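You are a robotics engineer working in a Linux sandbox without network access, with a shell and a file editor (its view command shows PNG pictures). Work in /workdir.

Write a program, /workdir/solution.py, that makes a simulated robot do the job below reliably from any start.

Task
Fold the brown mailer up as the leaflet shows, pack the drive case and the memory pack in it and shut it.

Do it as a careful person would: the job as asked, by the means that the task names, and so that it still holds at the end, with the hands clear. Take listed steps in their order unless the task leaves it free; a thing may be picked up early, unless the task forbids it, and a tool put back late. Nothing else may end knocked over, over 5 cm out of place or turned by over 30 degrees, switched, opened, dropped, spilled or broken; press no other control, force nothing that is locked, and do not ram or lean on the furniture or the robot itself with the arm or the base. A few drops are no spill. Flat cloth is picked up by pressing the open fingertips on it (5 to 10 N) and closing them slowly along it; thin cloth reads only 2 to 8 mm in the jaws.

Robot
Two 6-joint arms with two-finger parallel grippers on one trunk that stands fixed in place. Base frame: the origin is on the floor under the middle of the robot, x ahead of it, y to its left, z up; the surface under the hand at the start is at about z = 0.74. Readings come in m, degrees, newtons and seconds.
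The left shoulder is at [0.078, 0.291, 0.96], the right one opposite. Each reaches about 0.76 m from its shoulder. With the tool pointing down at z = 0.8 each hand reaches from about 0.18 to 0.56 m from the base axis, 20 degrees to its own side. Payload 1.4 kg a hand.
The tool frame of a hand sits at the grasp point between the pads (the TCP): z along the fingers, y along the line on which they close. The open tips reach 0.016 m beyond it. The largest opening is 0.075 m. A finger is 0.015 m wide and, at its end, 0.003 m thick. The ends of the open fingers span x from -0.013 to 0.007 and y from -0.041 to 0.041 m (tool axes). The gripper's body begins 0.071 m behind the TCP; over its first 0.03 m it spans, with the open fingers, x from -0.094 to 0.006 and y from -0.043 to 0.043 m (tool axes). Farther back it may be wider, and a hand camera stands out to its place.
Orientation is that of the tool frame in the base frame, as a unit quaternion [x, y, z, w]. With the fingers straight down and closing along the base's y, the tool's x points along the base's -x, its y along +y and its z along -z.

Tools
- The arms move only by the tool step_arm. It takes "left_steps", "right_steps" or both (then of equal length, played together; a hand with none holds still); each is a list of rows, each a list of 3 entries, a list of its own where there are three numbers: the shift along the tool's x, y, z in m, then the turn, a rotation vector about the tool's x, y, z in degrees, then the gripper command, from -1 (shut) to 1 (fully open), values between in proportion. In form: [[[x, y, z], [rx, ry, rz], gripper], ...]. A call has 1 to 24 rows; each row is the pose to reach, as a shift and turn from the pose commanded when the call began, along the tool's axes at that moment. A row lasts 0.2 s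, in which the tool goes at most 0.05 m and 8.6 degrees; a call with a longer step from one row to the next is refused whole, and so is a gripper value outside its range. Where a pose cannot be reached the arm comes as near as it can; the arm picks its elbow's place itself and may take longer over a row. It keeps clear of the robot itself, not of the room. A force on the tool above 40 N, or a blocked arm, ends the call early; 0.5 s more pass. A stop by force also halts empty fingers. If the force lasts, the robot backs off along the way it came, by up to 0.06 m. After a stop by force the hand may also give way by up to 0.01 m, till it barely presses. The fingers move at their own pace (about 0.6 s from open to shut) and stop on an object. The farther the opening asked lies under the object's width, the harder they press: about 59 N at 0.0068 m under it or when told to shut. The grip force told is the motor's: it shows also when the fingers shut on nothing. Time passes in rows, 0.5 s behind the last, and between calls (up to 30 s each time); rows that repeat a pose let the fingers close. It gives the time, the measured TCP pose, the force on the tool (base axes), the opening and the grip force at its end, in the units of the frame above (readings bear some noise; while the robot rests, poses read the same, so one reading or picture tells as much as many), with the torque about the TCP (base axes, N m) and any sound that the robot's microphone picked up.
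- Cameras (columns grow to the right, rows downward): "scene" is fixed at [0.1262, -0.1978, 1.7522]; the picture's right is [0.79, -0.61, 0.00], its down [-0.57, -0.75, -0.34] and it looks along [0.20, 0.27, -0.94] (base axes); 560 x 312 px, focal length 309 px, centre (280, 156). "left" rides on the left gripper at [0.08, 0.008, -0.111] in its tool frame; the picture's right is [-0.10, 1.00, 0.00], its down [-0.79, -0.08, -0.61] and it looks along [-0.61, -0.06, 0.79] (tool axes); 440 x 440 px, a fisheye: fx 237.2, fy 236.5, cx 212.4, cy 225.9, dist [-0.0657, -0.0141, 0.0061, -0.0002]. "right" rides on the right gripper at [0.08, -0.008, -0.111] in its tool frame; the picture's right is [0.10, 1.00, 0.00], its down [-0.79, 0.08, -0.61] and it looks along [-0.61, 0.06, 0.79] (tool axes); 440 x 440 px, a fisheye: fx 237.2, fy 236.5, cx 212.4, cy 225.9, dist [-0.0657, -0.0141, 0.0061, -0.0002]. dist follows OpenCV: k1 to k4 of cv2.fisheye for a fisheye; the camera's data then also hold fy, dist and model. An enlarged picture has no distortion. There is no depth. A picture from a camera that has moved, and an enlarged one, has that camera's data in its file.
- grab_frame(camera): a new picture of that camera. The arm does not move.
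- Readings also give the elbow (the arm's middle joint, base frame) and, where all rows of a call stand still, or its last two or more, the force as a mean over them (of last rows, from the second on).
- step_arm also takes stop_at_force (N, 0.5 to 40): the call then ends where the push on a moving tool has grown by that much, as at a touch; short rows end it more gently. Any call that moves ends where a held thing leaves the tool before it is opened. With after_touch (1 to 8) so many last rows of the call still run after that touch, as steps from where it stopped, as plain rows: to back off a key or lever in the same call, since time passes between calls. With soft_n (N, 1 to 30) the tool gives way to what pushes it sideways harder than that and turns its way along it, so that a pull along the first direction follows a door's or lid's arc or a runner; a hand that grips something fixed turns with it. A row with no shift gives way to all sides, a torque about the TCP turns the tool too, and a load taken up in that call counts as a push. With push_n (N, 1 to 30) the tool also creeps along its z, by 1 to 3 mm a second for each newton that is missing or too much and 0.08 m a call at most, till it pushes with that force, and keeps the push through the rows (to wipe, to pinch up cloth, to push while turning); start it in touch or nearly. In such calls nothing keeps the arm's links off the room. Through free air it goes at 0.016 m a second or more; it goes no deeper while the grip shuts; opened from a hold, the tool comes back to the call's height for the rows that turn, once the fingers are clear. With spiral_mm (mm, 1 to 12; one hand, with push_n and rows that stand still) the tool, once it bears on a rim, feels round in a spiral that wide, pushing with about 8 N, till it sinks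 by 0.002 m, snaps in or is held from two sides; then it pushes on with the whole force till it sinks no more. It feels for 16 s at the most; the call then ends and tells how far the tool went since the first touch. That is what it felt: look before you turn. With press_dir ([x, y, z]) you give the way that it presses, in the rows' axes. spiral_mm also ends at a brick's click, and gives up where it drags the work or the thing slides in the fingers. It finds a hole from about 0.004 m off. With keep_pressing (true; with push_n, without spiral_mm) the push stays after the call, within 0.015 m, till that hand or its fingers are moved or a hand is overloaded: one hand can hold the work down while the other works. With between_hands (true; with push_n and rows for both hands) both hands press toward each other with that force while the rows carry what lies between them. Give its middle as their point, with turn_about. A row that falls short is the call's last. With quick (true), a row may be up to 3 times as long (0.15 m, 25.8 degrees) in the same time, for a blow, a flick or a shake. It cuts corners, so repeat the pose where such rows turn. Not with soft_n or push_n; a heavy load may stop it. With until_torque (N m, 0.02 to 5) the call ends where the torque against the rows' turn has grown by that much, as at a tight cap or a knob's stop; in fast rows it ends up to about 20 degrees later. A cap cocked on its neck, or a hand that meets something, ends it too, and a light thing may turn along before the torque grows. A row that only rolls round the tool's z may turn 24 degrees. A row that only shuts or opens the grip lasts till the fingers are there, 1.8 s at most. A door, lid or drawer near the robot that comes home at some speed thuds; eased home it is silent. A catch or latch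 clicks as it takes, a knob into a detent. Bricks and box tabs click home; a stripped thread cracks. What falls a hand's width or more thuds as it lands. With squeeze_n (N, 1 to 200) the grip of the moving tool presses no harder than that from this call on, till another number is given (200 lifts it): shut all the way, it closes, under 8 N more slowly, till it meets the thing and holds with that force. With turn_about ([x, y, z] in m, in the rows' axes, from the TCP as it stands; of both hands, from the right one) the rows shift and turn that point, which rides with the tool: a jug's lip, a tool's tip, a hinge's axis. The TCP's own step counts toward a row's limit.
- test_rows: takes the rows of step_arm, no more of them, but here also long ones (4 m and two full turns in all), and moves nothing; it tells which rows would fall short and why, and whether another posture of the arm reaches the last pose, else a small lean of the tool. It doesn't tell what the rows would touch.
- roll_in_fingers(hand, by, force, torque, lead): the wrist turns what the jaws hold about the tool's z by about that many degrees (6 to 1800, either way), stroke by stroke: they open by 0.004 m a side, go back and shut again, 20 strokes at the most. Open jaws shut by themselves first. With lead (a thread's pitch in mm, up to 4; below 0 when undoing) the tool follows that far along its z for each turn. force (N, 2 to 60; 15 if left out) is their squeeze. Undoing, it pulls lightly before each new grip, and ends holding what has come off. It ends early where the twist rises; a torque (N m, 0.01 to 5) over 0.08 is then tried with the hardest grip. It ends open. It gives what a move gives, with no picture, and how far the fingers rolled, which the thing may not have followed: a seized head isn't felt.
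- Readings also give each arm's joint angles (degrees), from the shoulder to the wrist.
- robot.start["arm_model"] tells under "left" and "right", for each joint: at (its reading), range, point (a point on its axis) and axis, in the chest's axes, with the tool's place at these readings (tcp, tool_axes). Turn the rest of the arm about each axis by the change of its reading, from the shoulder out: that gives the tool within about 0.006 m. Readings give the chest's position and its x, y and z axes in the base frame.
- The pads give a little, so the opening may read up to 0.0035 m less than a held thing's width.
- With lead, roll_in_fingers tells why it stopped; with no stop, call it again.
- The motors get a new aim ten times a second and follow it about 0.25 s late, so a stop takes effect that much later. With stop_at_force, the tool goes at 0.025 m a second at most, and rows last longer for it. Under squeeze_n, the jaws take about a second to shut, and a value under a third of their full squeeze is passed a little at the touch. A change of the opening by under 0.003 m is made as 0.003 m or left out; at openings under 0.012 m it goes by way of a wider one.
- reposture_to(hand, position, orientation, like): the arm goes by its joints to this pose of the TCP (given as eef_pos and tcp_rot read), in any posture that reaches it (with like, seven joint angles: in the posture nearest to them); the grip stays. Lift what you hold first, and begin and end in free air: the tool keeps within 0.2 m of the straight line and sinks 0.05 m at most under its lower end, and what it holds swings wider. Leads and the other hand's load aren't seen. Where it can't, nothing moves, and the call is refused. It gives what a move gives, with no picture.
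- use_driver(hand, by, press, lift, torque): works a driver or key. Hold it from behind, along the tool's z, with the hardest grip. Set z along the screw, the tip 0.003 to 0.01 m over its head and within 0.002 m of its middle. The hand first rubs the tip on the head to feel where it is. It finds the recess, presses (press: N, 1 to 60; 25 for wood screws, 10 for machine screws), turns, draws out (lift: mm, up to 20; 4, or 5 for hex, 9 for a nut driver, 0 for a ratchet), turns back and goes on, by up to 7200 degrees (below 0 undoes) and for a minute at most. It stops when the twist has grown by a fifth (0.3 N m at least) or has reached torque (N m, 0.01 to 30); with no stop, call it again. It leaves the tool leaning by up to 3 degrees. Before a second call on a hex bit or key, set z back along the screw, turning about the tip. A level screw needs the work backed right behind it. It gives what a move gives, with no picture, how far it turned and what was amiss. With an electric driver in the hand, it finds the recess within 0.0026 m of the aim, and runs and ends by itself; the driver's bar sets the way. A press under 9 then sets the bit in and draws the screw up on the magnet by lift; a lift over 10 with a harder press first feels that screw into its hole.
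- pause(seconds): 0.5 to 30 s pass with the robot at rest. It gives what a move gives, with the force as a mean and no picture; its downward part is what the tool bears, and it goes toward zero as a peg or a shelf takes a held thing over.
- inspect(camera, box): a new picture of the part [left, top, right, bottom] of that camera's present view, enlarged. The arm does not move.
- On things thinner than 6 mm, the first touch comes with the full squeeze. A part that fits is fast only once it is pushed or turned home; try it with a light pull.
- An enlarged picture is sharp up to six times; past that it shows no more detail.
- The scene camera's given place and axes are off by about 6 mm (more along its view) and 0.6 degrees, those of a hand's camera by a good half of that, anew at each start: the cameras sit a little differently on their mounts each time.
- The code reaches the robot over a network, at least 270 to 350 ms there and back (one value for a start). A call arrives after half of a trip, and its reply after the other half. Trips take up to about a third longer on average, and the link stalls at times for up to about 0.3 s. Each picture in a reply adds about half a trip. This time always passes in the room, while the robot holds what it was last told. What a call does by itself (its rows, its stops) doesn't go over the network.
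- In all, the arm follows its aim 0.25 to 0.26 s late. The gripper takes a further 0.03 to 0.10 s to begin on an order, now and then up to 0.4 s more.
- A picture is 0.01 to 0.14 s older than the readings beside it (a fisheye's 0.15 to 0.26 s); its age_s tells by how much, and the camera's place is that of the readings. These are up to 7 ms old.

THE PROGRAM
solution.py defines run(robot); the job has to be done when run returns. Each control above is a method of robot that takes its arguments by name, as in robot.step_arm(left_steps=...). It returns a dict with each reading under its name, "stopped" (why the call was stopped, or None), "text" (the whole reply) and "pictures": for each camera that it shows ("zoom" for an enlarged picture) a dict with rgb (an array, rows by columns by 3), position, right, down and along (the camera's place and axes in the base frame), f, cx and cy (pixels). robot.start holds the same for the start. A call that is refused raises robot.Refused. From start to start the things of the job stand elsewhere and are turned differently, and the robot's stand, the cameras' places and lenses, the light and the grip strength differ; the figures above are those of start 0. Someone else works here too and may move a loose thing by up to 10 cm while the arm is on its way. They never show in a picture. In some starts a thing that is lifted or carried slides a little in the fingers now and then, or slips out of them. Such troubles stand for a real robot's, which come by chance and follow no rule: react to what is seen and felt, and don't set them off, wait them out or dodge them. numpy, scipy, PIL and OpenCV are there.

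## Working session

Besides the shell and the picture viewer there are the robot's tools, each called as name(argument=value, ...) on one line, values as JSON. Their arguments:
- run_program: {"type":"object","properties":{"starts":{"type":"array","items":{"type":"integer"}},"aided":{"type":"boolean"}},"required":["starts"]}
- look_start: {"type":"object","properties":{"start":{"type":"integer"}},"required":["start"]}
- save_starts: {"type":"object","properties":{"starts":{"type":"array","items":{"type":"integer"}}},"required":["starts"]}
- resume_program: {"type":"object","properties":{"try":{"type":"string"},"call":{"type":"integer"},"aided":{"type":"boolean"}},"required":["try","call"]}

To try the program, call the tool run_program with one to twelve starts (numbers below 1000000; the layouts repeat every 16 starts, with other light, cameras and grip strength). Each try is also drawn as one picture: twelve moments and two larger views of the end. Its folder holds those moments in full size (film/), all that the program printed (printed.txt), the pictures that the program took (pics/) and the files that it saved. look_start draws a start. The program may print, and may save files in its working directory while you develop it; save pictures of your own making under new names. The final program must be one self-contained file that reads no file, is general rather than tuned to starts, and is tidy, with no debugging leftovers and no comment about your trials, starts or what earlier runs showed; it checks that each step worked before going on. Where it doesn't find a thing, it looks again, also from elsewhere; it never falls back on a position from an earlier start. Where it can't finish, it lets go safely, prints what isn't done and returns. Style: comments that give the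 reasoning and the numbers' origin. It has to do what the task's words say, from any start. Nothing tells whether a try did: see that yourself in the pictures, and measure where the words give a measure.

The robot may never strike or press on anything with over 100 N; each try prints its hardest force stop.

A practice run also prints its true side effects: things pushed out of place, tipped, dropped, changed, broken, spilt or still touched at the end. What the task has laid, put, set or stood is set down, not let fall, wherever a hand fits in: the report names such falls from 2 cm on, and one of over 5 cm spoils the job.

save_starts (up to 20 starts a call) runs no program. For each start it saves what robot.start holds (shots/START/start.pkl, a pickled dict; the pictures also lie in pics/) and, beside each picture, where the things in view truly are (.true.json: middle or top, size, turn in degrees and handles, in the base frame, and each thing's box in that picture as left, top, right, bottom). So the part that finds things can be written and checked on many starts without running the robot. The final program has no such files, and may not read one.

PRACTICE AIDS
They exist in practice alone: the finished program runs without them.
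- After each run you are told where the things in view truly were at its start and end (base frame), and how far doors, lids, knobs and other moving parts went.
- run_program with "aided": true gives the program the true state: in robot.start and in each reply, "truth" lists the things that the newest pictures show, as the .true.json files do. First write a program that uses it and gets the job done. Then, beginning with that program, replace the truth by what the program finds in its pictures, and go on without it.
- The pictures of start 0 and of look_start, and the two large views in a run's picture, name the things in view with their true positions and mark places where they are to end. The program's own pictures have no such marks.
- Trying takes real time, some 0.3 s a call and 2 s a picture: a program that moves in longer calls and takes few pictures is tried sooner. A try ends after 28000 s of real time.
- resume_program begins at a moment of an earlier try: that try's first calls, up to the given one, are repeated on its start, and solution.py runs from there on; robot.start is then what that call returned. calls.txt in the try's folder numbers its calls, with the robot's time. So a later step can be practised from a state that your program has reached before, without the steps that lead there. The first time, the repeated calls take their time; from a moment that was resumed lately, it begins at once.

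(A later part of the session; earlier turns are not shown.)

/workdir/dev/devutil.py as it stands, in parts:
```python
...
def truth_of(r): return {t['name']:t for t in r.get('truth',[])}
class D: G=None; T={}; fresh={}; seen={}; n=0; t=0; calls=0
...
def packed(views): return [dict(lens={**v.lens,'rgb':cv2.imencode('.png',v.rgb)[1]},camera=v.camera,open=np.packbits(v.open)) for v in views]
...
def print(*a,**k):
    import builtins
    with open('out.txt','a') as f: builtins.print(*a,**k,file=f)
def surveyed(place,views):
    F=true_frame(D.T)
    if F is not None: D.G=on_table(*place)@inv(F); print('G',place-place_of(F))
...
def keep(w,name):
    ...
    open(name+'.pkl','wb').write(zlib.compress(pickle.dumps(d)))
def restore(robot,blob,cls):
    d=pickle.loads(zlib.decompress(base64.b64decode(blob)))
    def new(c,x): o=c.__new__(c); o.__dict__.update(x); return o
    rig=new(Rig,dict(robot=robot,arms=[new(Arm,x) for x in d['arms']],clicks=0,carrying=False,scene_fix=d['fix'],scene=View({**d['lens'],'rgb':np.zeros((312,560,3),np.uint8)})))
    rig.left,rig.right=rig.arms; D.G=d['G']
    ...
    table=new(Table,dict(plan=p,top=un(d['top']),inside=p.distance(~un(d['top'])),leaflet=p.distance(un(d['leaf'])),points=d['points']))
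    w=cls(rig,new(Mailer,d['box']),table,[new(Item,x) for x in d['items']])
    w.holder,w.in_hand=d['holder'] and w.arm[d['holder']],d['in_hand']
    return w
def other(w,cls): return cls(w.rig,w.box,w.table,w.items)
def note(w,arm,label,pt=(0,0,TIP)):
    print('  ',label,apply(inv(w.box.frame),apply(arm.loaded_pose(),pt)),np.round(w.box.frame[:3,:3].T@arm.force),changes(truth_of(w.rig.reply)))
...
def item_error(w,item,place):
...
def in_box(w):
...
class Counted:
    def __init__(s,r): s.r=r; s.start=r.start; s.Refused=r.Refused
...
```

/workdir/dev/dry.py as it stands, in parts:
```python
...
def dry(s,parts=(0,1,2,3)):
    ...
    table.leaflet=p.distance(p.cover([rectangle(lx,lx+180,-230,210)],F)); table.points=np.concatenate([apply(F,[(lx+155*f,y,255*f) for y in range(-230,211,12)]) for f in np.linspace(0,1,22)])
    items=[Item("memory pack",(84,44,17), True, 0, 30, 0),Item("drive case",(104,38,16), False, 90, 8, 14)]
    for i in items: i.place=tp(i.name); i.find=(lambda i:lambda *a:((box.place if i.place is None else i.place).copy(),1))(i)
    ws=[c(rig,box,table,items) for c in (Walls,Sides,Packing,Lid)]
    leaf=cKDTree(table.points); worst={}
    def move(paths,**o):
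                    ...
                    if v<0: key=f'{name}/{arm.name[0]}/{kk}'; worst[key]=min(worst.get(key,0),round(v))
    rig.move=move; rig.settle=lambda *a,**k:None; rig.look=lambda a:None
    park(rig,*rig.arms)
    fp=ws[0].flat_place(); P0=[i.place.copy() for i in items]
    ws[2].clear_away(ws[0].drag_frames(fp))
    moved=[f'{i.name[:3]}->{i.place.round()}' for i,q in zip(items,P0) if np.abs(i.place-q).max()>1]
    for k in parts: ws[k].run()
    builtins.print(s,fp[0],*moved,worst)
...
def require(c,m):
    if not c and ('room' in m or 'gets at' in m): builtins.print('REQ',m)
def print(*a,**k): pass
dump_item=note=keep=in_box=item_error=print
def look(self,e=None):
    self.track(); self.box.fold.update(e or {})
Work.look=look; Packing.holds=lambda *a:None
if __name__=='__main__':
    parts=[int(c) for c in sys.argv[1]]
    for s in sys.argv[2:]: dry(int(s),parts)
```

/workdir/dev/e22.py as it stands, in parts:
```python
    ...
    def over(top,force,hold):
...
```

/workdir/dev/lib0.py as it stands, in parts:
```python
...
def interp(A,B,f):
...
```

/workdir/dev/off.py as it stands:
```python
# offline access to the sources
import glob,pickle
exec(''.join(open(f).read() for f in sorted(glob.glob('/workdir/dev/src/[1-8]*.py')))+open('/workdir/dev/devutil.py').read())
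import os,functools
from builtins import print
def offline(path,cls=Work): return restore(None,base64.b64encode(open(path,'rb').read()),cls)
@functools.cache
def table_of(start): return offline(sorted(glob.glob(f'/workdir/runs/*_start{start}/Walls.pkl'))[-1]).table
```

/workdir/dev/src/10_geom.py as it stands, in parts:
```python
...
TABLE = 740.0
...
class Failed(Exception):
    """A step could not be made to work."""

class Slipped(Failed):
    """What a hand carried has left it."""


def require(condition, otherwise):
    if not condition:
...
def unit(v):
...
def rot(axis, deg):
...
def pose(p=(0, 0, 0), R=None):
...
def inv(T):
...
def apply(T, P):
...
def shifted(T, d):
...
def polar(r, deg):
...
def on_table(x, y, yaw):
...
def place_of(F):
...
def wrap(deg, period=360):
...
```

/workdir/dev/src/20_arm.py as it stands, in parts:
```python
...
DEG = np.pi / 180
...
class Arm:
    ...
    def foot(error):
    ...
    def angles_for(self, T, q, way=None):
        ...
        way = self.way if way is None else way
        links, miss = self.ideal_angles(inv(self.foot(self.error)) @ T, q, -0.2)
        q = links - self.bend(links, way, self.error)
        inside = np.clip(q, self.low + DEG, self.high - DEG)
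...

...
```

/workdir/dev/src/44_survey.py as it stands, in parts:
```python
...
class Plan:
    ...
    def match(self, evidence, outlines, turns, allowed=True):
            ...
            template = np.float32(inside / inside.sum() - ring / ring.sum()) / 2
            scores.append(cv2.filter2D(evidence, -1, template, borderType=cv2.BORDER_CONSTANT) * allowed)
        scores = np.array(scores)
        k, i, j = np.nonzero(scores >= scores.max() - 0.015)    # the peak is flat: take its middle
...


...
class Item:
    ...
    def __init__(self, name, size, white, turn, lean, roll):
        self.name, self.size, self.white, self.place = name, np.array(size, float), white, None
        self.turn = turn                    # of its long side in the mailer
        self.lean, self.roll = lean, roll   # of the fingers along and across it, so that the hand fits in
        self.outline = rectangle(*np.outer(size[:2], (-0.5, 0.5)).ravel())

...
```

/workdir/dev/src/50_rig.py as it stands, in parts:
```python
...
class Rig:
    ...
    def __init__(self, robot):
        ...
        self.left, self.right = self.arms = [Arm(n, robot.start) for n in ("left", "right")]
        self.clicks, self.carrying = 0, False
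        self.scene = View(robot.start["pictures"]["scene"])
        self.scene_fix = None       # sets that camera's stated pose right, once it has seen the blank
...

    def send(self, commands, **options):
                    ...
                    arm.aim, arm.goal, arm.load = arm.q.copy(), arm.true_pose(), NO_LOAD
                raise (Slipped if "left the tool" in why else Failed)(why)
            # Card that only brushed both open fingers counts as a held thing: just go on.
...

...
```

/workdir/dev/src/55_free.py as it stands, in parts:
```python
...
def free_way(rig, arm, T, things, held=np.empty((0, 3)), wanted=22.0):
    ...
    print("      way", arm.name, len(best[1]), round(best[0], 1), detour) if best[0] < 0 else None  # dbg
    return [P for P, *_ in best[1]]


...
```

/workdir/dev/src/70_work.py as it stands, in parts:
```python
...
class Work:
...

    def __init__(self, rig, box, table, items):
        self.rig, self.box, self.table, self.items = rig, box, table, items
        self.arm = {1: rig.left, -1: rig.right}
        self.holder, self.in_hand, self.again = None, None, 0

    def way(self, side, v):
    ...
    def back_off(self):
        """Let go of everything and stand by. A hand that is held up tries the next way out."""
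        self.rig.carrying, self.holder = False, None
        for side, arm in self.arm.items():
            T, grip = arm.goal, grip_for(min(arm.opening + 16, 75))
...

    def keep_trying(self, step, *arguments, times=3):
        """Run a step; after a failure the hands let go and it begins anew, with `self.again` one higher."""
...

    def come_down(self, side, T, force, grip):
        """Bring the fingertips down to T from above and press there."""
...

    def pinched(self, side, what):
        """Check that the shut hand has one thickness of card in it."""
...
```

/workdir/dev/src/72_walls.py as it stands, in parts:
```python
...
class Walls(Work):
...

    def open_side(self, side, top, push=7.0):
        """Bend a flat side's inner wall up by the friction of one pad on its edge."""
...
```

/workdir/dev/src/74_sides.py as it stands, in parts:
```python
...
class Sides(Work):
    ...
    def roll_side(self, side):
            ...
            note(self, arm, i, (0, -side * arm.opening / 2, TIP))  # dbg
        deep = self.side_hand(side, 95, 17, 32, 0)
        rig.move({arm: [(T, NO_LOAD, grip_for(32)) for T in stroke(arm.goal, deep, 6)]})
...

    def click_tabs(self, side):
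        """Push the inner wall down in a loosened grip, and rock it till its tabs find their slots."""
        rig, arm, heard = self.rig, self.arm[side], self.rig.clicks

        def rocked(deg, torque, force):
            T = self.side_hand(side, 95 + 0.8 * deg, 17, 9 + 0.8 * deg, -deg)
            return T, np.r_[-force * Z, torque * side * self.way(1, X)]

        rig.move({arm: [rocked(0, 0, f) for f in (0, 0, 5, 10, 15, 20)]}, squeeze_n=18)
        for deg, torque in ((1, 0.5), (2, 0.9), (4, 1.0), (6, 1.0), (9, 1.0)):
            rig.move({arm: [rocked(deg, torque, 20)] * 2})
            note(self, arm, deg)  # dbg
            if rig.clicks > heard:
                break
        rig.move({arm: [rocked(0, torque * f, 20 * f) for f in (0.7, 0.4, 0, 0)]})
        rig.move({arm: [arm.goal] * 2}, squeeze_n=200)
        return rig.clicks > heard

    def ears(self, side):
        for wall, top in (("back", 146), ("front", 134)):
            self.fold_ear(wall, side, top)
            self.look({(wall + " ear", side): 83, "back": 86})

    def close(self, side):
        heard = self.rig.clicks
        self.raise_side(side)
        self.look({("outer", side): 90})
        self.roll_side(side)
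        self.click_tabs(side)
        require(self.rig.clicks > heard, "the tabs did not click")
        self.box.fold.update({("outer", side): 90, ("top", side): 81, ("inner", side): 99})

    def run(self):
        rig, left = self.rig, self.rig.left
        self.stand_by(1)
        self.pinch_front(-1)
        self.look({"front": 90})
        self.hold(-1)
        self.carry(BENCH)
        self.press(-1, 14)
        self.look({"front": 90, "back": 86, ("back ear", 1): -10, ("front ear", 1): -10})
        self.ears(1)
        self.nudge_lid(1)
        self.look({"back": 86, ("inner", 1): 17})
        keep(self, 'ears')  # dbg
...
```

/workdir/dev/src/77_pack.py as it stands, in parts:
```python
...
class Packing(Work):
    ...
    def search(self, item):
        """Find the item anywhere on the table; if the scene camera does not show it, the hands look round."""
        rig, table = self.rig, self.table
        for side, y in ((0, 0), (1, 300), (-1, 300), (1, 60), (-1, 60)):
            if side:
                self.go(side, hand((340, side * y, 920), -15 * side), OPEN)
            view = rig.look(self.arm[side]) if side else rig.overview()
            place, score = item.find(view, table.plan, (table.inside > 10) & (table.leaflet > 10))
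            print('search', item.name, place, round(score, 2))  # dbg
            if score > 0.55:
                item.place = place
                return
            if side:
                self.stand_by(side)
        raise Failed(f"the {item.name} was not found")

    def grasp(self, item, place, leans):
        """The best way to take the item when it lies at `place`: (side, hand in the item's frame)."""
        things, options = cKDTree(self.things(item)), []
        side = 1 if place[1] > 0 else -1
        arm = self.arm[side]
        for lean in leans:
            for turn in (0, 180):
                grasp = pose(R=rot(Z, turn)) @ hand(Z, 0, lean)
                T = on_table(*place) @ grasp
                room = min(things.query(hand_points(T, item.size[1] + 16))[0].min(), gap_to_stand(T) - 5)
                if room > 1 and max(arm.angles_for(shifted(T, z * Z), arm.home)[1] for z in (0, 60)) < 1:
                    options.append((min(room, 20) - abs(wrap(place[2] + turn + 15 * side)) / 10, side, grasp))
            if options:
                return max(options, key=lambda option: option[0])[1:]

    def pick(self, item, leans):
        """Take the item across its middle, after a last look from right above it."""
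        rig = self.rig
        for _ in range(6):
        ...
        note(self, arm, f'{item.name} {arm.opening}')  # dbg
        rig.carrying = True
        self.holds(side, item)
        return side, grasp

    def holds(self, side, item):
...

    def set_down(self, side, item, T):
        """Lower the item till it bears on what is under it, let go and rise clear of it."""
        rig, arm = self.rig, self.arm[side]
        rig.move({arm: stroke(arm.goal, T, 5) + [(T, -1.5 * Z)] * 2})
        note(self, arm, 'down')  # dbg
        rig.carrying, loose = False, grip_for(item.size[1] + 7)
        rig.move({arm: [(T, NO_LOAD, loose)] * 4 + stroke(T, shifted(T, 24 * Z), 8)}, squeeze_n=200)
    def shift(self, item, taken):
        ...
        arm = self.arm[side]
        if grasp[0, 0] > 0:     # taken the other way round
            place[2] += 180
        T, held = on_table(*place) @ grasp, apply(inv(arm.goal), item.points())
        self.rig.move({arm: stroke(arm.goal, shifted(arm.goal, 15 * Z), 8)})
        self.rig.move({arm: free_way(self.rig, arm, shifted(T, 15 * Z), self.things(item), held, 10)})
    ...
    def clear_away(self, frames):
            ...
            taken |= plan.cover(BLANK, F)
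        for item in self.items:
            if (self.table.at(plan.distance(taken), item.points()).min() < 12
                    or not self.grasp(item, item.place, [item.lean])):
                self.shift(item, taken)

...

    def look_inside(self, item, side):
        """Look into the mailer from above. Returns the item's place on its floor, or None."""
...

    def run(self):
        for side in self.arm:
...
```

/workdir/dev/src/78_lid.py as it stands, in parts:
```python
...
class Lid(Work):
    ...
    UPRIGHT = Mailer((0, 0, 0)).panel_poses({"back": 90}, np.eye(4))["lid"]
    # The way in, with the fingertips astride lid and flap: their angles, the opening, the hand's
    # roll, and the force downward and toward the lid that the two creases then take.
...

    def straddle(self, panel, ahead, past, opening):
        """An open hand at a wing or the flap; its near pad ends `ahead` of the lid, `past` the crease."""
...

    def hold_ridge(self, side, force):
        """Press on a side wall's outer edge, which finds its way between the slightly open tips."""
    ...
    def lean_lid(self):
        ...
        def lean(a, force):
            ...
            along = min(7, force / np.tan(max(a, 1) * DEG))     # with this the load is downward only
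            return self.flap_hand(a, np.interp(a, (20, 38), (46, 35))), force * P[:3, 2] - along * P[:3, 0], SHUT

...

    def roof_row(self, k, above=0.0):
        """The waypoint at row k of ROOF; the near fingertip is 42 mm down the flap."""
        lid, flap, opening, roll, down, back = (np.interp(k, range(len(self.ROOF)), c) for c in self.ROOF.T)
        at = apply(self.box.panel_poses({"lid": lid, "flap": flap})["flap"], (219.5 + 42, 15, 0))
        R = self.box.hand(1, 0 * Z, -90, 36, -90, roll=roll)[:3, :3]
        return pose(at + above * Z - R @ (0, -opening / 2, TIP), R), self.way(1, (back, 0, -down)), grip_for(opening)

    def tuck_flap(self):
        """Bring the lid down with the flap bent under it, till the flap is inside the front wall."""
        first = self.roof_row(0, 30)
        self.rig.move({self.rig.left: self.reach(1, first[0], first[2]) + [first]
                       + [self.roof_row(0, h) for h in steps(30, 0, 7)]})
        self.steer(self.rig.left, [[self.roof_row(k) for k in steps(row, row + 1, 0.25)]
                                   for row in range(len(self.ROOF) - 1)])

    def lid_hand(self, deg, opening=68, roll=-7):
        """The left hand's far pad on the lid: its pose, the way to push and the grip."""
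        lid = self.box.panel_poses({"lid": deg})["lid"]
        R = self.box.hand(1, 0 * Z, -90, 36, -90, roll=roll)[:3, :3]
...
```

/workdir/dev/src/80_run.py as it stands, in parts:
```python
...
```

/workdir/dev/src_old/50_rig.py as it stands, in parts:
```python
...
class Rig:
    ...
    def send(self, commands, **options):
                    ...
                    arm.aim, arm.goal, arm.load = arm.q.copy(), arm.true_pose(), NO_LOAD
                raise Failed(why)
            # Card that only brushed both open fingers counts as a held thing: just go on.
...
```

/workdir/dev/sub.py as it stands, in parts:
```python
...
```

```bash
cd /workdir && cp -r dev/src dev/src_083 && cat > /tmp/ed.py <<'EOF'
exec(open('/workdir/dev/sub.py').read())
# ---- arm: second seed
sub('20','''        links, miss = self.ideal_angles(inv(self.foot(self.error)) @ T, q, -0.2)
''','''        for seed in (q, self.home):         # from a stretched posture the search may not get away
            links, miss = self.ideal_angles(inv(self.foot(self.error)) @ T, seed, -0.2)
            if miss < 1:
                break
''')
sub('10','''class Slipped(Failed):
    """What a hand carried has left it."""


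''','')
sub('50','''raise (Slipped if "left the tool" in why else Failed)(why)''','raise Failed(why)')
sub('55','''    return [P for P, *_ in best[1]]''','''    require(best[0] > -8, f"the {arm.name} hand has no free way")
    return [P for P, *_ in best[1]]''')
# ---- work
sub('70','''    def __init__(self, rig, box, table, items):
        self.rig, self.box, self.table, self.items = rig, box, table, items
        self.arm = {1: rig.left, -1: rig.right}
        self.holder, self.in_hand, self.again = None, None, 0
''','''    def __init__(self, rig):
        self.rig, self.arm = rig, {1: rig.left, -1: rig.right}
        self.box = self.table = None
        self.items = [Item("memory pack", (84, 44, 17), white=True, turn=0, lean=30, roll=0),
                      Item("drive case", (104, 38, 16), white=False, turn=90, lean=8, roll=14)]
        self.holder = self.in_hand = None       # the arm that holds the mailer, and the mailer in its frame
        self.again = 0                          # how often the present step has failed
''')
cut('70','    def keep_trying','    def come_down','')
sub('70','''        self.rig.carrying, self.holder = False, None
''','''        self.rig.carrying = self.holder = None
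''')
sub('50','''        self.clicks, self.carrying = 0, False
''','''        self.clicks = 0
        self.carrying = None        # side, item and the hand's pose where it took that item
''')
sub('70','''    def pinched(self''','''    def review(self, *names):
        """Measure folds that should be as they last were."""
        self.look({name: self.box.fold[name] for name in names})

    def pinched(self''')
# ---- walls
cut('72','    def run(self):',None,'''    def crease(self):
        """Break both creases, so that the front wall and the lid stand off the table."""
        box = self.box
        if self.again:
            box.fold["floor"] = 0
            self.review("front", "back", ("inner", 1))
        self.slide(self.flat_place(), 8)
        self.stand_by(1)
        self.hold_floor(-1, (8, 15), -20, 20, -80, 20)
        self.look()
        if box.fold["inner", 1] < 7:
            # Bent farther than this, its crease would be too soft to take the ridge along later.
            self.open_side(1, 56 + 4 * self.again, 7 + self.again)
            box.fold["top", 1] = 4
            self.look({("inner", 1): 14})
            require(box.fold["inner", 1] > 6, "the side did not come up")
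        self.pinch_side(1)
        self.rise(-1, 60)
        self.get_under_lid()
        box.pivot = -115 if box.fold["front"] < 15 else -54
        self.look({"floor": 10, ("inner", 1): 17})
        require(box.fold["floor"] > 5 or box.fold["back"] > 15, "the finger did not get under the lid")
        self.crease_front()
        box.pivot = -54
        self.look({"floor": 12, "front": 40})
        require(box.fold["front"] > 18, "the front crease did not give")
        self.crease_back()
        box.fold.update(floor=0, back=30)
        self.stand_by(-1)
        self.rise(1, 70)
        self.look({"front": 32, "back": 28})
        require(box.fold["back"] > 15, "the back crease did not give")

    def overbend(self, wall):
        """9 degrees past the ears' touch leave a wall at 87; one that fell short gets more."""
        return 9 + 3 * self.again * (self.box.fold[wall] > 70)

    def stand_front(self):
        box = self.box
        if self.again:
            self.review("front")
        self.slide(self.creased_place(), 14)
        self.go(1, box.hand(1, (-90, 140, 100), -80, 30, -70))
        self.hold_floor(-1, (20, 15), -30, 30, -90, 24)
        self.review("front")
        self.overfold_front(self.overbend("front"))
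        self.look({"front": 86, ("front ear", 1): -10, ("front ear", -1): -10})
        self.rise(-1, 30)
        require(box.fold["front"] > 80, "the front wall does not stand")

    def stand_back(self):
        box = self.box
        if self.again:
            self.review("back")
        self.go(-1, box.hand(-1, (60, 190, 130), 0, 50, -90))
        self.hold_floor(1, (0, 145), 0, 32, -73, 24)
        self.review("back")
        self.overfold_back(self.overbend("back"))
        self.rise(1, 70)
        self.look({"front": 86, "back": 86, ("back ear", 1): -10, ("back ear", -1): -10})
        require(box.fold["back"] > 82, "the back wall does not stand")      # else its ears jam the ridge


''')
sub('72','def open_side(self, side, top, push=7.0):','def open_side(self, side, top, push):')
# ---- sides
cut('74','''        deep = self.side_hand(side, 95, 17, 32, 0)''','    def click_tabs','''        self.box.fold.update({("top", side): 55, ("inner", side): 45})      # if it were let go now

    def clamp_side(self, side):
        """Reach down both faces of the rolled wall and squeeze; gripped higher up, the tabs jam on the floor."""
        rig, arm = self.rig, self.arm[side]
        deep = self.side_hand(side, 95, 17, 32, 0)
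        for force in (1.5, 3, 4.5):
            rig.move({arm: [(T, -force * Z, grip_for(32)) for T in stroke(arm.goal, deep, 6) + [deep] * 2]})
            note(self, arm, 'deep', (0, side * arm.opening / 2, TIP))  # dbg
            rig.move({arm: [(self.side_hand(side, 95, 17, g, 0), -Z, SHUT) for g in (24, 15, 9, 9, 9)]})
            note(self, arm, f'shut {arm.opening}')  # dbg
            if 7 < arm.opening < 10.5:      # three layers of card
                return
        raise Failed("the side wall did not close round the ears")

''')
cut('74','    def click_tabs',None,'''    def click_tabs(self, side):
        """Push the inner wall down in a loosened grip, and rock it till its tabs find their slots."""
        rig, arm, heard = self.rig, self.arm[side], self.rig.clicks

        def rocked(deg, torque, force):
            T = self.side_hand(side, 95 + 0.8 * deg, 17, 9 + 0.8 * deg, -deg)
            return T, np.r_[-force * Z, torque * side * self.way(1, X)]

        rig.move({arm: [rocked(0, 0, f) for f in (0, 0, 5, 10, 15, 20)]}, squeeze_n=18)
        for deg, torque in ((1, 0.5), (2, 0.9), (4, 1.0), (6, 1.0), (9, 1.0)):
            rig.move({arm: [rocked(deg, torque, 20)] * 2})
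            note(self, arm, deg)  # dbg
            if rig.clicks > heard:
                break
        rig.move({arm: [rocked(0, torque * f, 20 * f) for f in (0.7, 0.4, 0, 0)]})
        rig.move({arm: [arm.goal] * 2}, squeeze_n=200)

    def secure(self, side):
        """Hold the mailer on the bench: the right hand by the front wall, the left by its finished side."""
        if self.holder is self.arm[side]:
            return
        if self.holder:             # the left hand has just closed its side and is still shut on it
            self.let_go(-side, 70)
        elif side < 0:
            self.stand_by(1)
            if self.again:
                self.review("front", ("outer", 1))
            self.pinch_front(side)
        else:
            self.review(("outer", -1))
            self.go(side, self.side_hand(side, 104, 85, 32, 0), grip_for(32))
            self.rig.move({self.arm[side]: [self.side_hand(side, 104, z, 32, 0) for z in steps(85, 45, 10)]})
            self.clamp_side(side)
        self.look({"front": 90, "back": 88})
        self.hold(side)
        self.carry(BENCH)
        self.press(side, 12.5 - 1.5 * side)
        self.review("back", ("back ear", -side), ("front ear", -side))

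    def fold_ears(self, side):
        box = self.box
        self.secure(-side)
        for wall, top in (("back", 146), ("front", 134)):
            ear = wall + " ear", side
            if box.fold[ear] < 60:      # an ear that the finger has kept hold of rests at 82 to 85 degrees
                self.fold_ear(wall, side, top)
                self.look({ear: 83, "back": 86})
                require(box.fold[ear] > 60, "an ear did not stay folded")

    def close_side(self, side):
        rig, box = self.rig, self.box
        self.secure(-side)
        if side > 0:
            self.nudge_lid(side)
            self.review("back", ("inner", side))
            self.get_under_side(side)
        else:                       # this side lies flat, so the mailer is tipped to let the finger under it
            flat = rig.left.goal
            high = self.tipped(np.array([0, 94, 0]), -12, 0) @ flat
            rig.move({rig.left: [flat] + stroke(flat, high, 12, 3)})
            self.get_under_side(side)
            rig.move({rig.left: stroke(high, flat, 12, 2)})
            self.press(1, 12)
            self.look({("outer", side): 28})
            require(box.fold["outer", side] > 12, "the finger did not get under the side")
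        self.raise_side(side)
        self.look({("outer", side): 90})
        require(box.fold["outer", side] > 75, "the side wall did not come up")
        heard = rig.clicks
        self.roll_side(side)
        for _ in range(3):
            self.clamp_side(side)
            self.click_tabs(side)
            if rig.clicks > heard:
                box.fold.update({("outer", side): 90, ("top", side): 81, ("inner", side): 99})
                return
        raise Failed("the tabs did not click")


''')
# ---- packing
sub('77','''        """Find the item anywhere on the table; if the scene camera does not show it, the hands look round."""
        rig, table = self.rig, self.table
''','''        """Find the item anywhere on the table; if the scene camera does not show it, the hands look round."""
        rig, table = self.rig, self.table
        allowed = (table.inside > 10) & (table.leaflet > 10) & ~table.plan.cover(BLANK[:1], self.box.frame)
''')
sub('77','(table.inside > 10) & (table.leaflet > 10))\n','allowed)\n')
cut('77','    def grasp(','    def pick(','''    def grasp(self, item, place, leans):
        """The best way to take the item when it lies at `place`: (side, hand in the item's frame)."""
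        things, options = self.things(item), []
        trees = cKDTree(things), cKDTree(things[things[:, 2] > TABLE + 8])      # flat card may be touched
        side = 1 if place[1] > 0 else -1
        arm = self.arm[side]
        for lean in leans:
            for turn in (0, 180):
                grasp = pose(R=rot(Z, turn)) @ hand(Z, 0, lean)
                T = on_table(*place) @ grasp
                room, to_tall = (tree.query(hand_points(T, item.size[1] + 16))[0].min() for tree in trees)
                if (min(to_tall, gap_to_stand(T)) > 6
                        and max(arm.angles_for(shifted(T, z * Z), arm.home)[1] for z in (0, 60)) < 1):
                    options.append((min(room, 20) - abs(wrap(place[2] + turn + 15 * side)) / 10, side, grasp))
            if options:
                return max(options, key=lambda option: option[0])[1:]

''')
cut('77','''        rig.carrying = True''','    def set_down','''        rig.carrying, item.in_hand = (side, item, T), apply(inv(T), item.points())
        self.holds(side, item)
        rig.move({arm: stroke(T, shifted(T, 18 * Z), 9)})
        return side, grasp

    def holds(self, side, item):
        require(abs(self.arm[side].opening - item.size[1]) < 4, f"the {item.name} is not in the fingers")

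    def way_with(self, side, item, T):
        """The way to T through free air with the item in hand."""
        self.holds(side, item)
        return free_way(self.rig, self.arm[side], T, self.things(item), item.in_hand, 12)

    def lay_on_table(self, side, item, T):
        self.rig.move({self.arm[side]: self.way_with(side, item, shifted(T, 15 * Z))})
        self.set_down(side, item, T)

    def back_off(self):
        """An item that is still in the fingers goes back to where it was taken from."""
        if self.rig.carrying:
            with suppress(Failed):
                self.lay_on_table(*self.rig.carrying)
        super().back_off()

''')
sub('77','''        rig.move({arm: stroke(arm.goal, T, 5) + [(T, -1.5 * Z)] * 2})
''','''        self.holds(side, item)
        rig.move({arm: stroke(arm.goal, T, 5) + [(T, -1.5 * Z)] * 2})
''')
sub('77','rig.carrying, loose = False,','rig.carrying, loose = None,')
cut('77','''        arm = self.arm[side]
        if grasp[0, 0] > 0:''','''        item.place = place
        self.stand_by(side)

    def clear_away''','''        if grasp[0, 0] > 0:     # taken the other way round
            place[2] += 180
        self.lay_on_table(side, item, on_table(*place) @ grasp)
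''')
sub('77','''        for item in self.items:
            if (self.table.at''','''        for item in self.items:
            self.search(item)
        for item in self.items:
            if (self.table.at''')
cut('77','    def look_inside',None,'''    def lies_inside(self, item, side):
        """Look into the mailer from above, and note where in it the item lies, if it does."""
        box = self.box
        self.go(side, box.hand(side, (-15, -25, 105), -70), OPEN)
        self.look()
        plan, view = Plan(box.place[:2], (130, 160), 2.0), self.rig.look(self.arm[side])
        place, score = item.find(view, plan, plan.cover([rectangle(-45, 45, -70, 70)], box.frame), THICK)
        dump_item(self, item, view, 'inside'); in_box(self)  # dbg
        print('inside', place_of(inv(box.frame) @ on_table(*place)), round(score, 2), item_error(self, item, place))  # dbg
        if score > 0.5:
            item.place, item.packed = None, place_of(inv(box.frame) @ on_table(*place))
        self.stand_by(side)
        return score > 0.5

    def fell_inside(self, item):
        """After a failure the item may have slipped into the mailer; if not, it is sought on the table."""
        if self.again and not self.lies_inside(item, 1 if self.again % 2 else -1):
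            self.search(item)
        return item.packed is not None

    def put(self, item, u, v):
        """Carry the item to the mailer's side, over the wall and down to just above (u, v) on its floor."""
        rig = self.rig
        side, _ = self.pick(item, [item.lean])
        arm = self.arm[side]

        def through(path, *legs):
            for *spot, speed in legs:
                path += stroke(path[-1], self.in_box(item, side, *spot), speed)
            rig.move({arm: path})

        through(self.way_with(side, item, self.in_box(item, side, -20, 200 * side, 18)),
                (-20, 195 * side, 95, 24), (u - 10, 0.6 * v, 95, 24))
        self.holds(side, item)
        self.look()
        for legs in (((u - 5, 0.6 * v, 95, 12), (u, 0.6 * v, 74, 10)), ((u, 0.6 * v, 40, 10),), ((u, v, 28, 6),)):
            through([arm.goal], *legs)
            rig.settle(arm)
        note(self, arm, 'over')  # dbg
        return side

    def pack_memory(self):
        """The memory pack goes crosswise to the end of the mailer that is nearer to it."""
        rig, box, item = self.rig, self.box, self.items[0]
        if self.fell_inside(item):
            return
        end = 1 if item.place[1] > 0 else -1
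        side = self.put(item, 3, 28 * end)
        self.set_down(side, item, self.in_box(item, side, 3, 28 * end, THICK))

        # The open fingers have no room nearer to the wall, so they shut and push the pack on.
        def finger(v, z):
            return box.hand(end, (3, v, z), 0, item.lean)

        arm = self.arm[side]
        rig.move({arm: [(finger(-6, 34), NO_LOAD, SHUT)] * 4 + stroke(finger(-6, 34), finger(-6, 10), 8)
                  + stroke(finger(-6, 10), finger(31, 10), 5)})
        rig.settle(arm)
        rig.move({arm: [finger(19, 10)] + stroke(finger(19, 10), shifted(finger(19, 90), self.way(1, -25 * X)), 20)})
        require(self.lies_inside(item, side), "the memory pack is not seen in the mailer")

    def pack_drive(self):
        """The drive case goes lengthwise to the other end, and is slid up to the pack as it comes down."""
        rig, item = self.rig, self.items[1]
        if self.fell_inside(item):
            return
        end = -1 if self.items[0].packed[1] > 0 else 1
        side = self.put(item, 11, 27 * end)
        arm, level = self.arm[side], THICK + item.size[1] / 2 * item.roll * DEG
        rig.move({arm: stroke(arm.goal, self.in_box(item, side, 11, 27 * end, level + 5), 5)})
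        self.set_down(side, item, self.in_box(item, side, 11, 23 * end, level))
        rig.move({arm: stroke(arm.goal, arm.goal @ pose(-70 * Z), 20)})
        require(self.lies_inside(item, side), "the drive case is not seen in the mailer")


''')
sub('44','''        self.turn = turn                    # of its long side in the mailer
''','''        self.in_hand = self.packed = None   # its points in the hand that carries it; its place in the mailer
        self.turn = turn                    # of its long side in the mailer
''')
sub('74','''                box.fold.update({("outer", side): 90, ("top", side): 81, ("inner", side): 99})
                return
        raise Failed("the tabs did not click")
''','''                box.fold.update({("outer", side): 90, ("top", side): 81, ("inner", side): 99})
                return
        raise Failed("the tabs did not click")

    def let_stand(self):
        """Take both hands off the finished sides and see that these hold."""
        for side in self.arm:
            if not self.again:
                self.let_go(side, 70)
            self.stand_by(side)
        self.look({("outer", 1): 90, ("outer", -1): 90, "lid": 0})
        require(all(self.box.fold["outer", side] > 80 for side in self.arm), "a side has come open")
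        self.box.fold.update({("outer", side): 90 for side in self.arm})
''')
# ---- lid
cut('78','    def straddle','    def hold_ridge','''    def flap_hand(self, side, lid, flap):
        """A hand on the faces of the flap."""
        upright = Mailer(self.box.place).panel_poses({"back": 90})["flap"]
        T = self.box.hand(side, (54, 25, 182), -90, 45, -90)
        return self.box.panel_poses({"lid": lid, "flap": flap})["flap"] @ inv(upright) @ T

    def pinch_flap(self, side, flap):
        T = self.flap_hand(side, 0, flap)
        before = T @ pose(-70 * Z)
        self.rig.move({self.arm[side]: self.reach(side, before, grip_for(50)) + [before] + stroke(before, T, 15)
                       + [(T, NO_LOAD, SHUT)] * 6})
        self.pinched(side, "the flap")

    def fold_flap(self, top=110):
        """One hand holds the lid and the other rolls the flap over.

        The wrist rolls by 85 degrees at most, so for the rest both hands tip the lid back.
        """
        rig, left, right = self.rig, self.rig.left, self.rig.right
        if self.again:
            self.review("lid", "flap")
        self.go(-1, self.box.hand(-1, (0, 200, 150), -60, 40, -90))
        self.pinch_lid(1)
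        self.look({"lid": 0})
        self.hold(1)
        now, upright = min(self.box.fold["flap"], self.HELD), left.goal
        self.pinch_flap(-1, now)

        def roll(angles):
            tips = [self.tipped(55 * X, 0, -np.interp(a, (60, top), (0, 25))) for a in angles]
            rig.move({left: [(T @ upright, -2 * Z) for T in tips],
                      right: [T @ self.flap_hand(-1, 0, a) for T, a in zip(tips, angles)]})

        roll([*steps(now, 60, 7), *steps(60, top, 4)])
        self.dwell(4)
        note(self, right, 'dwelt'); note(self, left, truth_of(rig.reply).get('brown mailer', {}).get('tilt'))  # dbg
        roll(steps(top, self.HELD, 4))
        self.box.fold["flap"] = self.HELD
        self.pinched(-1, "the flap")
        self.hand_over(-1)

    def hand_over(self, side):
        """This hand, which has the flap, holds the mailer from now on."""
        if self.holder:
            self.let_go(-side, 90)
        self.look({"lid": 0, "flap": self.HELD})
        self.hold(side)
        self.press(side, 7)

    def take_flap(self, side):
        if self.holder is not self.arm[side]:
            if not self.holder:
                self.look({"lid": 0, "flap": 60})
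            self.pinch_flap(side, self.HELD)
            self.hand_over(side)

    def straddle(self, side, ahead, past, opening):
        """An open hand astride a wing; its near pad ends `ahead` of the lid, `past` the wing's crease."""
        return self.on_lid(self.box.hand(side, (54 - ahead, 82 - past, 106), -90, np.interp(past, (-20, 35), (62, 80)),
                                         -90, (0, -opening / 2, TIP)))

    def wing_hand(self, side, deg, final, clear=0.0):
        """Pose, way to push and grip; from 125 degrees on, the hand goes straight in, 1 mm a degree."""
        arc = min(deg, 125)
        (out, ahead), (back, behind) = polar(41, arc), polar(1, arc - 90)
        off = clear + np.interp(deg, (0, 90, 125), (6, 3, 1.4))
        past, ahead = deg - arc - out - off * back, ahead + off * behind
        ahead = np.interp(deg, (125, 150), (ahead, final - 1.4))
        opening = np.interp(deg, (100, 125, 150), (56, 42, final))
        T = self.straddle(side, ahead, past, opening)
        way = self.straddle(side, ahead - behind * (deg < 125), past + back, opening) - T
        return T, unit(way[:3, 3]), grip_for(opening)

    def fold_wing(self, side):
        """Fold a wing till it and the lid fit between jaws 31 mm apart; it springs back to 88 degrees."""
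        arm, wing, final = self.arm[side], ("wing", side), 31
        self.take_flap(-side)
        first, _, grip = self.wing_hand(side, 0, final, 16)
        before = first @ pose(-25 * Z)
        self.rig.move({arm: self.reach(side, before, grip) + stroke(before, first, 15)
                       + [first, self.wing_hand(side, 0, final, 6)[0]]})
        self.bend(arm, lambda a: self.wing_hand(side, a, final), 0, 150, 3, 8)
        self.push(arm, [(arm.goal, NO_LOAD, arm.grip)] * 2)
        self.dwell(6)
        note(self, arm, f'dwelt {arm.opening}')  # dbg
        self.push(arm, [(self.straddle(side, *row), NO_LOAD, grip_for(row[2])) for row in (
            (final, 48, final + 2), (45, 48, 52), *((60, past, 70) for past in (46, 40, 20, 0, -25, -50)))])
        self.look({"lid": 0, "flap": self.HELD, wing: 87})
        require(self.box.fold[wing] > 70, "a wing did not stay folded")

''')
sub('78','''    # The way in, with''','''    HELD = 45       # the folded flap's angle while a hand holds the mailer by it: clear of the wings
    # The way in, with''')
sub('78','return self.flap_hand(a, np','return self.flap_hand(1, a, np')
cut('78','    def roof_row','    def lid_hand','''    def roof_row(self, k, above=0.0):
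        """The waypoint at row k of ROOF; the near fingertip is 42 mm down the flap."""
        lid, flap, opening, roll, down, back = (np.interp(k, range(len(self.ROOF)), c) for c in self.ROOF.T)
        # A lid that has been down before rests lower, and the way begins lower by as much.
        lower = max(min(lid, 27) + self.box.fold["lid"] - 23 - lid, 0) if self.again else 0
        at = apply(self.box.panel_poses({"lid": lid + lower, "flap": flap})["flap"], (219.5 + 42, 15, 0))
        R = self.box.hand(1, 0 * Z, -90, 36, -90, roll=roll + lower)[:3, :3]
        return pose(at + above * Z - R @ (0, -opening / 2, TIP), R), self.way(1, (back, 0, -down)), grip_for(opening)

    def tuck_flap(self):
        """Bring the lid down with the flap bent under it, till the flap is inside the front wall."""
        first = self.roof_row(0, 30)
        self.rig.move({self.rig.left: self.reach(1, first[0], first[2]) + [first]
                       + [self.roof_row(0, h) for h in steps(30, 0, 7)]})
        self.steer(self.rig.left, [[self.roof_row(k) for k in steps(row, row + 1, 0.25)]
                                   for row in range(len(self.ROOF) - 1)])

''')
cut('78','    def run(self):',None,'''    def shut(self):
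        box = self.box
        if self.again:
            self.look({"lid": 0.6 * box.fold["lid"], "flap": 60})
        if box.fold["lid"] < 14:
            self.take_flap(1)
            self.holder = None
        self.hold_ridge(-1, 18)
        if box.fold["lid"] < 14:
            self.lean_lid()
            box.fold["lid"] = 20
        box.fold["flap"] = 54
        self.review("lid")
        require(box.fold["lid"] > 14, "the lid did not stay leaning")
        self.tuck_flap()
        self.look({"lid": 66, "flap": 115})
        require(box.fold["lid"] > 58 and box.fold["flap"] > 95, "the flap did not go in")
        self.press_shut()
        box.fold.update(lid=90, flap=90)
        self.rise(-1, 40)
        for side in self.arm:
            self.stand_by(side)
        self.dwell(5)
        self.review("lid", "flap")
        require(box.fold["lid"] > 84, "the lid does not stay shut")


''')
open('/workdir/dev/src/80_run.py','w').write('''# ------------------------------------------------------------------ the job

class Job(Walls, Sides, Packing, Lid):
    def make_room(self):
        self.clear_away(self.drag_frames(self.flat_place()))

    def steps(self):
        """What is to be done, in the leaflet's order: (words, method, arguments)."""
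        return [("making room round the mailer", self.make_room),
                ("creasing the front and back wall", self.crease),
                ("standing the front wall up", self.stand_front),
                ("standing the back wall up", self.stand_back),
                ("folding the left ears in", self.fold_ears, 1),
                ("closing the left side", self.close_side, 1),
                ("folding the right ears in", self.fold_ears, -1),
                ("closing the right side", self.close_side, -1),
                ("checking the sides", self.let_stand),
                ("packing the memory pack", self.pack_memory),
                ("packing the drive case", self.pack_drive),
                ("folding the flap", self.fold_flap),
                ("folding the left wing", self.fold_wing, 1),
                ("folding the right wing", self.fold_wing, -1),
                ("shutting the lid", self.shut)]

    def succeeds(self, words, step, *arguments):
        """Run a step. After a failure the hands let go, and it begins anew with a look at how things are."""
        keep(self, step.__name__ + ''.join('LR'[a < 0] for a in arguments))  # dbg
        for self.again in range(4):
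            try:
                step(*arguments)
                return True
            except (Failed, self.rig.robot.Refused) as why:
                print(f"Trouble in {words}: {why}.")
                trouble()  # dbg
                self.back_off()
        return False

    def do(self, steps):
        for i, step in enumerate(steps):
            if not self.succeeds(*step):
                print("Not done: " + ", ".join(words for words, *_ in steps[i:]) + ".")
                return
        print("The mailer is folded, packed and shut.")


def run(robot):
    job = Job(Rig(robot))
    try:
        job.box, job.table = survey(job.rig)
    except Failed as why:
        print(f"Nothing is done: {why}.")
        return
    job.do(job.steps())
''')
# ---- dev helpers
f='/workdir/dev/devutil.py'
sub(f,"carrying=False","carrying=None")
sub(f,"    w=cls(rig,new(Mailer,d['box']),table,[new(Item,x) for x in d['items']])\n","    w=Job(rig); w.box,w.table,w.items=new(Mailer,d['box']),table,[new(Item,{'packed':None,**x}) for x in d['items']]\n")
sub(f,"def restore(robot,blob,cls):","def restore(robot,blob,cls=None):")
sub(f,"def other(w,cls): return cls(w.rig,w.box,w.table,w.items)\n",'''def trouble():
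    import traceback
    print('  TROUBLE at',[f.name for f in traceback.extract_tb(sys.exc_info()[2])][1:-1],'call',D.calls)
def resume(robot,name,count=99):
    w=restore(robot,STATE); S=w.steps(); i=[s[1].__name__+''.join('LR'[a<0] for a in s[2:]) for s in S].index(name); w.do(S[i:i+count]); return w
''')
sub(f,"    with open('out.txt','a') as f: builtins.print(*a,**k,file=f)\n","    with open('out.txt','a') as f: builtins.print(*a,**k,file=f)\n    if a and str(a[0]).startswith(('Trouble','Not','The mailer','Calibrating')): builtins.print(*a,**k)\n")
EOF
python3 /tmp/ed.py && python3 - <<'EOF'
exec(open('/workdir/dev/sub.py').read())
f='/workdir/dev/dry.py'
sub(f,'''    items=[Item("memory pack",(84,44,17), True, 0, 30, 0),Item("drive case",(104,38,16), False, 90, 8, 14)]
''','''    job=Job(rig); job.box,job.table=box,table; items=job.items
    if os.environ.get('CAL'):
        for a,b in zip(rig.arms,offline(os.environ['CAL']).rig.arms): a.error=b.error; a.goal=a.true_pose()
''')
sub(f,"    ws=[c(rig,box,table,items) for c in (Walls,Sides,Packing,Lid)]\n","")
sub(f,"fp=ws[0].flat_place()","fp=job.flat_place()")
sub(f,"ws[2].clear_away(ws[0].drag_frames(fp))","job.make_room()")
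sub(f,"for k in parts: ws[k].run()","for _,f,*a in job.steps()[1:]: f(*a)")
sub(f,"('room' in m or 'gets at' in m)","('room' in m or 'gets at' in m or 'free way' in m)")
sub(f,"builtins.print('REQ',m)","builtins.print('REQ',m,[sys._getframe(k).f_code.co_name for k in (2,3,4)])")
sub(f,"    parts=[int(c) for c in sys.argv[1]]\n    for s in sys.argv[2:]: dry(int(s),parts)","    for s in sys.argv[1:]: dry(int(s))")
EOF
export OMP_NUM_THREADS=1; time python3 dev/dry.py 0; for s in 1 3 7; do CAL=runs/083_start$s/Walls.pkl python3 dev/dry.py $s; done & for s in 8 9 14; do CAL=runs/083_start$s/Walls.pkl python3 dev/dry.py $s; done; wait
```

```text
Traceback (most recent call last):
  File "/workdir/dev/dry.py", line 54, in <module>
    for s in sys.argv[1:]: dry(int(s))
                           ~~~^^^^^^^^
  File "/workdir/dev/dry.py", line 41, in dry
    job.make_room()
    ~~~~~~~~~~~~~^^
  File "<string>", line 2307, in make_room
  File "<string>", line 1984, in clear_away
  File "<string>", line 1865, in search
  File "<string>", line 994, in overview
AttributeError: type object 'Rb' has no attribute 'grab_frame'

real	0m0.505s
user	0m0.423s
sys	0m0.024s
Traceback (most recent call last):
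  File "/workdir/dev/dry.py", line 54, in <module>
    for s in sys.argv[1:]: dry(int(s))
                           ~~~^^^^^^^^
  File "/workdir/dev/dry.py", line 41, in dry
    job.make_room()
    ~~~~~~~~~~~~~^^
  File "<string>", line 2307, in make_room
  File "<string>", line 1984, in clear_away
  File "<string>", line 1865, in search
  File "<string>", line 994, in overview
AttributeError: type object 'Rb' has no attribute 'grab_frame'
Traceback (most recent call last):
  File "/workdir/dev/dry.py", line 54, in <module>
    for s in sys.argv[1:]: dry(int(s))
                           ~~~^^^^^^^^
  File "/workdir/dev/dry.py", line 41, in dry
    job.make_room()
    ~~~~~~~~~~~~~^^
  File "<string>", line 2307, in make_room
  File "<string>", line 1984, in clear_away
  File "<string>", line 1865, in search
  File "<string>", line 994, in overview
AttributeError: type object 'Rb' has no attribute 'grab_frame'
Traceback (most recent call last):
  File "/workdir/dev/dry.py", line 54, in <module>
    for s in sys.argv[1:]: dry(int(s))
                           ~~~^^^^^^^^
  File "/workdir/dev/dry.py", line 41, in dry
    job.make_room()
    ~~~~~~~~~~~~~^^
  File "<string>", line 2307, in make_room
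  File "<string>", line 1984, in clear_away
  File "<string>", line 1865, in search
  File "<string>", line 994, in overview
AttributeError: type object 'Rb' has no attribute 'grab_frame'
Traceback (most recent call last):
  File "/workdir/dev/dry.py", line 54, in <module>
    for s in sys.argv[1:]: dry(int(s))
                           ~~~^^^^^^^^
  File "/workdir/dev/dry.py", line 41, in dry
    job.make_room()
    ~~~~~~~~~~~~~^^
  File "<string>", line 2307, in make_room
  File "<string>", line 1984, in clear_away
  File "<string>", line 1865, in search
  File "<string>", line 994, in overview
AttributeError: type object 'Rb' has no attribute 'grab_frame'
Traceback (most recent call last):
  File "/workdir/dev/dry.py", line 54, in <module>
    for s in sys.argv[1:]: dry(int(s))
                           ~~~^^^^^^^^
  File "/workdir/dev/dry.py", line 41, in dry
    job.make_room()
    ~~~~~~~~~~~~~^^
  File "<string>", line 2307, in make_room
  File "<string>", line 1984, in clear_away
  File "<string>", line 1865, in search
  File "<string>", line 994, in overview
AttributeError: type object 'Rb' has no attribute 'grab_frame'
Traceback (most recent call last):
  File "/workdir/dev/dry.py", line 54, in <module>
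    for s in sys.argv[1:]: dry(int(s))
                           ~~~^^^^^^^^
  File "/workdir/dev/dry.py", line 41, in dry
    job.make_room()
    ~~~~~~~~~~~~~^^
  File "<string>", line 2307, in make_room
  File "<string>", line 1984, in clear_away
  File "<string>", line 1865, in search
  File "<string>", line 994, in overview
AttributeError: type object 'Rb' has no attribute 'grab_frame'
```

```bash
cd /workdir && python3 - <<'EOF'
exec(open('/workdir/dev/sub.py').read())
f='/workdir/dev/dry.py'
sub(f,"Packing.holds=lambda *a:None","Packing.holds=Packing.search=lambda *a:None")
sub(f,"job.steps()","job.agenda()")
sub(f,"rig.move=move;","rig.move=move; Sides.clamp_side=lambda s,side:move({s.arm[side]:[s.side_hand(side,95,17,g,0) for g in (32,9)]}); ct=Sides.click_tabs; job.click_tabs=lambda side:(ct(job,side),setattr(rig,'clicks',rig.clicks+1));")
sub('80','def steps(self)','def agenda(self)'); sub('80','job.steps()','job.agenda()')
sub('80','''    def do(self, steps):
        for i, step in enumerate(steps):''','''    def do(self, agenda):
        for i, step in enumerate(agenda):'''); sub('80','in steps[i:]','in agenda[i:]')
sub('/workdir/dev/devutil.py','w.steps()','w.agenda()')
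EOF
export OMP_NUM_THREADS=1; time python3 dev/dry.py 0 2>&1 | tail -8
```

```text
REQ the right hand has no free way ['reach', 'go', 'lies_inside']
REQ the left hand has no free way ['reach', 'go', 'lies_inside']
0 375 mem->[ 320. -284.  250.] {'lies_inside>go/r/miss': -17, 'lies_inside>go/l/miss': -18, 'pinch_flap/l/hand': -10, 'let_go/r/hand': -10}
real	0m16.319s
user	0m16.294s
sys	0m0.024s
```

```bash
cd /workdir && cat > /tmp/t.py <<'EOF'
exec(open('/workdir/dev/off.py').read())
W=[offline(f'runs/083_start{s}/Walls.pkl') for s in (1,3,7,8,9,14)]
def margin(arm,T):
    q,m=arm.angles_for(T,arm.home); d=np.minimum(q-arm.low,arm.high-q)/DEG
    return f'{m:.0f}/{d.min():.0f}j{d.argmin()+1}'
for w in W: w.box=Mailer(BENCH); w.box.fold.update(back=90,front=90)
for args in (((-15,-25,105),-70),((-15,-25,105),-90),((-15,-25,105),-50),((-15,-25,95),-70),((-15,-20,95),-70,10,-70),((-15,-30,100),-75,15,-75),((-15,-35,95),-80,20,-80)):
    print(args,[margin(w.arm[s],w.box.hand(s,*args)) for w in W for s in (1,-1)])
    w=W[0]; T=inv(w.box.frame)@w.box.hand(1,*args); print('   cam',(T@w.rig.left.mount)[:3,3], 'gap',cKDTree(w.box.points()).query(hand_points(w.box.frame@T,75))[0].min().round())
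for v,lean in ((25,45),(25,55),(32,45),(35,45),(30,50),(35,50)):
    def fh(w,side,flap,v,lean):
        upright = Mailer(w.box.place).panel_poses({"back": 90})["flap"]
        return w.box.panel_poses({"flap": flap})["flap"] @ inv(upright) @ w.box.hand(side, (54, v, 182), -90, lean, -90)
    w=W[0]
    g=[cKDTree(hand_points(fh(w,1,45,25,45),o)).query(hand_points(fh(w,-1,45,v,lean),p))[0].min().round() for o,p in((50,3),(3,3),(3,24))]
    print(v,lean,g,[margin(w.arm[-1],fh(w,-1,0,v,lean)@pose(-70*Z)) for w in W],[margin(w.arm[-1],w.tipped(55*X,0,-25)@fh(w,-1,110,v,lean)) for w in W])
print([margin(w.arm[1],w.tipped(55*X,0,-25)@w.box.hand(1, (54, 66, 98), -90, 70, -90)) for w in W])
EOF
python3 /tmp/t.py
```

```text
((-15, -25, 105), -70) ['0/3j4', '34/1j4', '0/3j4', '14/1j4', '12/1j4', '0/6j4', '22/1j4', '0/5j4', '26/1j4', '0/3j4', '28/1j4', '0/8j4']
   cam [-34.8  53.7 231.7] gap 2.0
((-15, -25, 105), -90) ['0/8j4', '0/3j4', '0/9j4', '0/7j4', '0/5j4', '0/11j4', '0/2j4', '0/10j4', '0/5j4', '0/9j4', '1/1j4', '0/11j4']
   cam [ -6.7  55.7 231.7] gap 3.0
((-15, -25, 105), -50) ['9/1j4', '36/1j4', '18/1j4', '5/2j4', '20/1j4', '0/3j4', '19/1j4', '0/2j4', '29/1j4', '19/1j4', '32/1j4', '0/5j4']
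   cam [-60.5  42.2 231.7] gap 2.0
((-15, -25, 95), -70) ['0/6j4', '11/1j4', '0/7j4', '0/3j4', '0/2j4', '0/9j4', '13/1j4', '0/8j4', '4/1j4', '0/7j4', '28/1j4', '0/10j4']
   cam [-34.8  53.7 221.7] gap 2.0
((-15, -20, 95), -70, 10, -70) ['0/29j4', '0/25j4', '0/31j4', '0/30j4', '0/28j4', '0/32j4', '0/25j4', '0/31j4', '0/28j4', '0/31j4', '0/25j4', '0/32j4']
   cam [-41.9  78.2 205.7] gap 1.0
((-15, -30, 100), -75, 15, -75) ['0/35j4', '0/31j4', '0/37j4', '0/35j4', '0/33j4', '0/37j4', '0/31j4', '0/36j4', '0/34j4', '0/37j4', '0/31j4', '0/37j4']
   cam [-35.6  79.1 201.5] gap 1.0
((-15, -35, 95), -80, 20, -80) ['0/42j4', '0/38j4', '0/44j4', '0/43j4', '0/40j4', '0/44j4', '0/38j4', '0/43j4', '0/42j4', '0/44j4', '0/38j4', '0/44j4']
   cam [-27.5  83.8 186.4] gap 2.0
25 45 [np.float64(10.0), np.float64(10.0), np.float64(15.0)] ['0/19j4', '0/24j4', '0/26j4', '0/25j4', '0/26j4', '0/25j4'] ['0/10j4', '0/6j4', '0/4j4', '0/5j4', '0/4j4', '0/4j4']
25 55 [np.float64(30.0), np.float64(30.0), np.float64(32.0)] ['0/28j4', '0/33j4', '0/32j5', '0/32j5', '0/35j5', '0/33j5'] ['0/10j4', '0/6j4', '0/4j4', '0/5j4', '0/4j4', '0/4j4']
32 45 [np.float64(17.0), np.float64(17.0), np.float64(20.0)] ['0/18j4', '0/23j4', '0/25j4', '0/24j4', '0/25j4', '0/24j4'] ['0/9j4', '0/5j4', '0/3j4', '0/4j4', '0/3j4', '0/3j4']
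35 45 [np.float64(20.0), np.float64(20.0), np.float64(23.0)] ['0/18j4', '0/23j4', '0/25j4', '0/24j4', '0/25j4', '0/24j4'] ['0/9j4', '0/5j4', '0/3j4', '0/4j4', '0/3j4', '0/3j4']
30 50 [np.float64(25.0), np.float64(25.0), np.float64(27.0)] ['0/23j4', '0/28j4', '0/30j4', '0/29j4', '0/30j4', '0/29j4'] ['0/9j4', '0/5j4', '0/3j4', '0/4j4', '0/3j4', '0/4j4']
35 50 [np.float64(30.0), np.float64(30.0), np.float64(32.0)] ['0/22j4', '0/27j4', '0/29j4', '0/28j4', '0/29j4', '0/28j4'] ['0/9j4', '0/5j4', '0/3j4', '0/4j4', '0/3j4', '0/3j4']
['0/13j5', '0/15j5', '0/16j5', '0/15j5', '0/16j5', '0/13j5']
```

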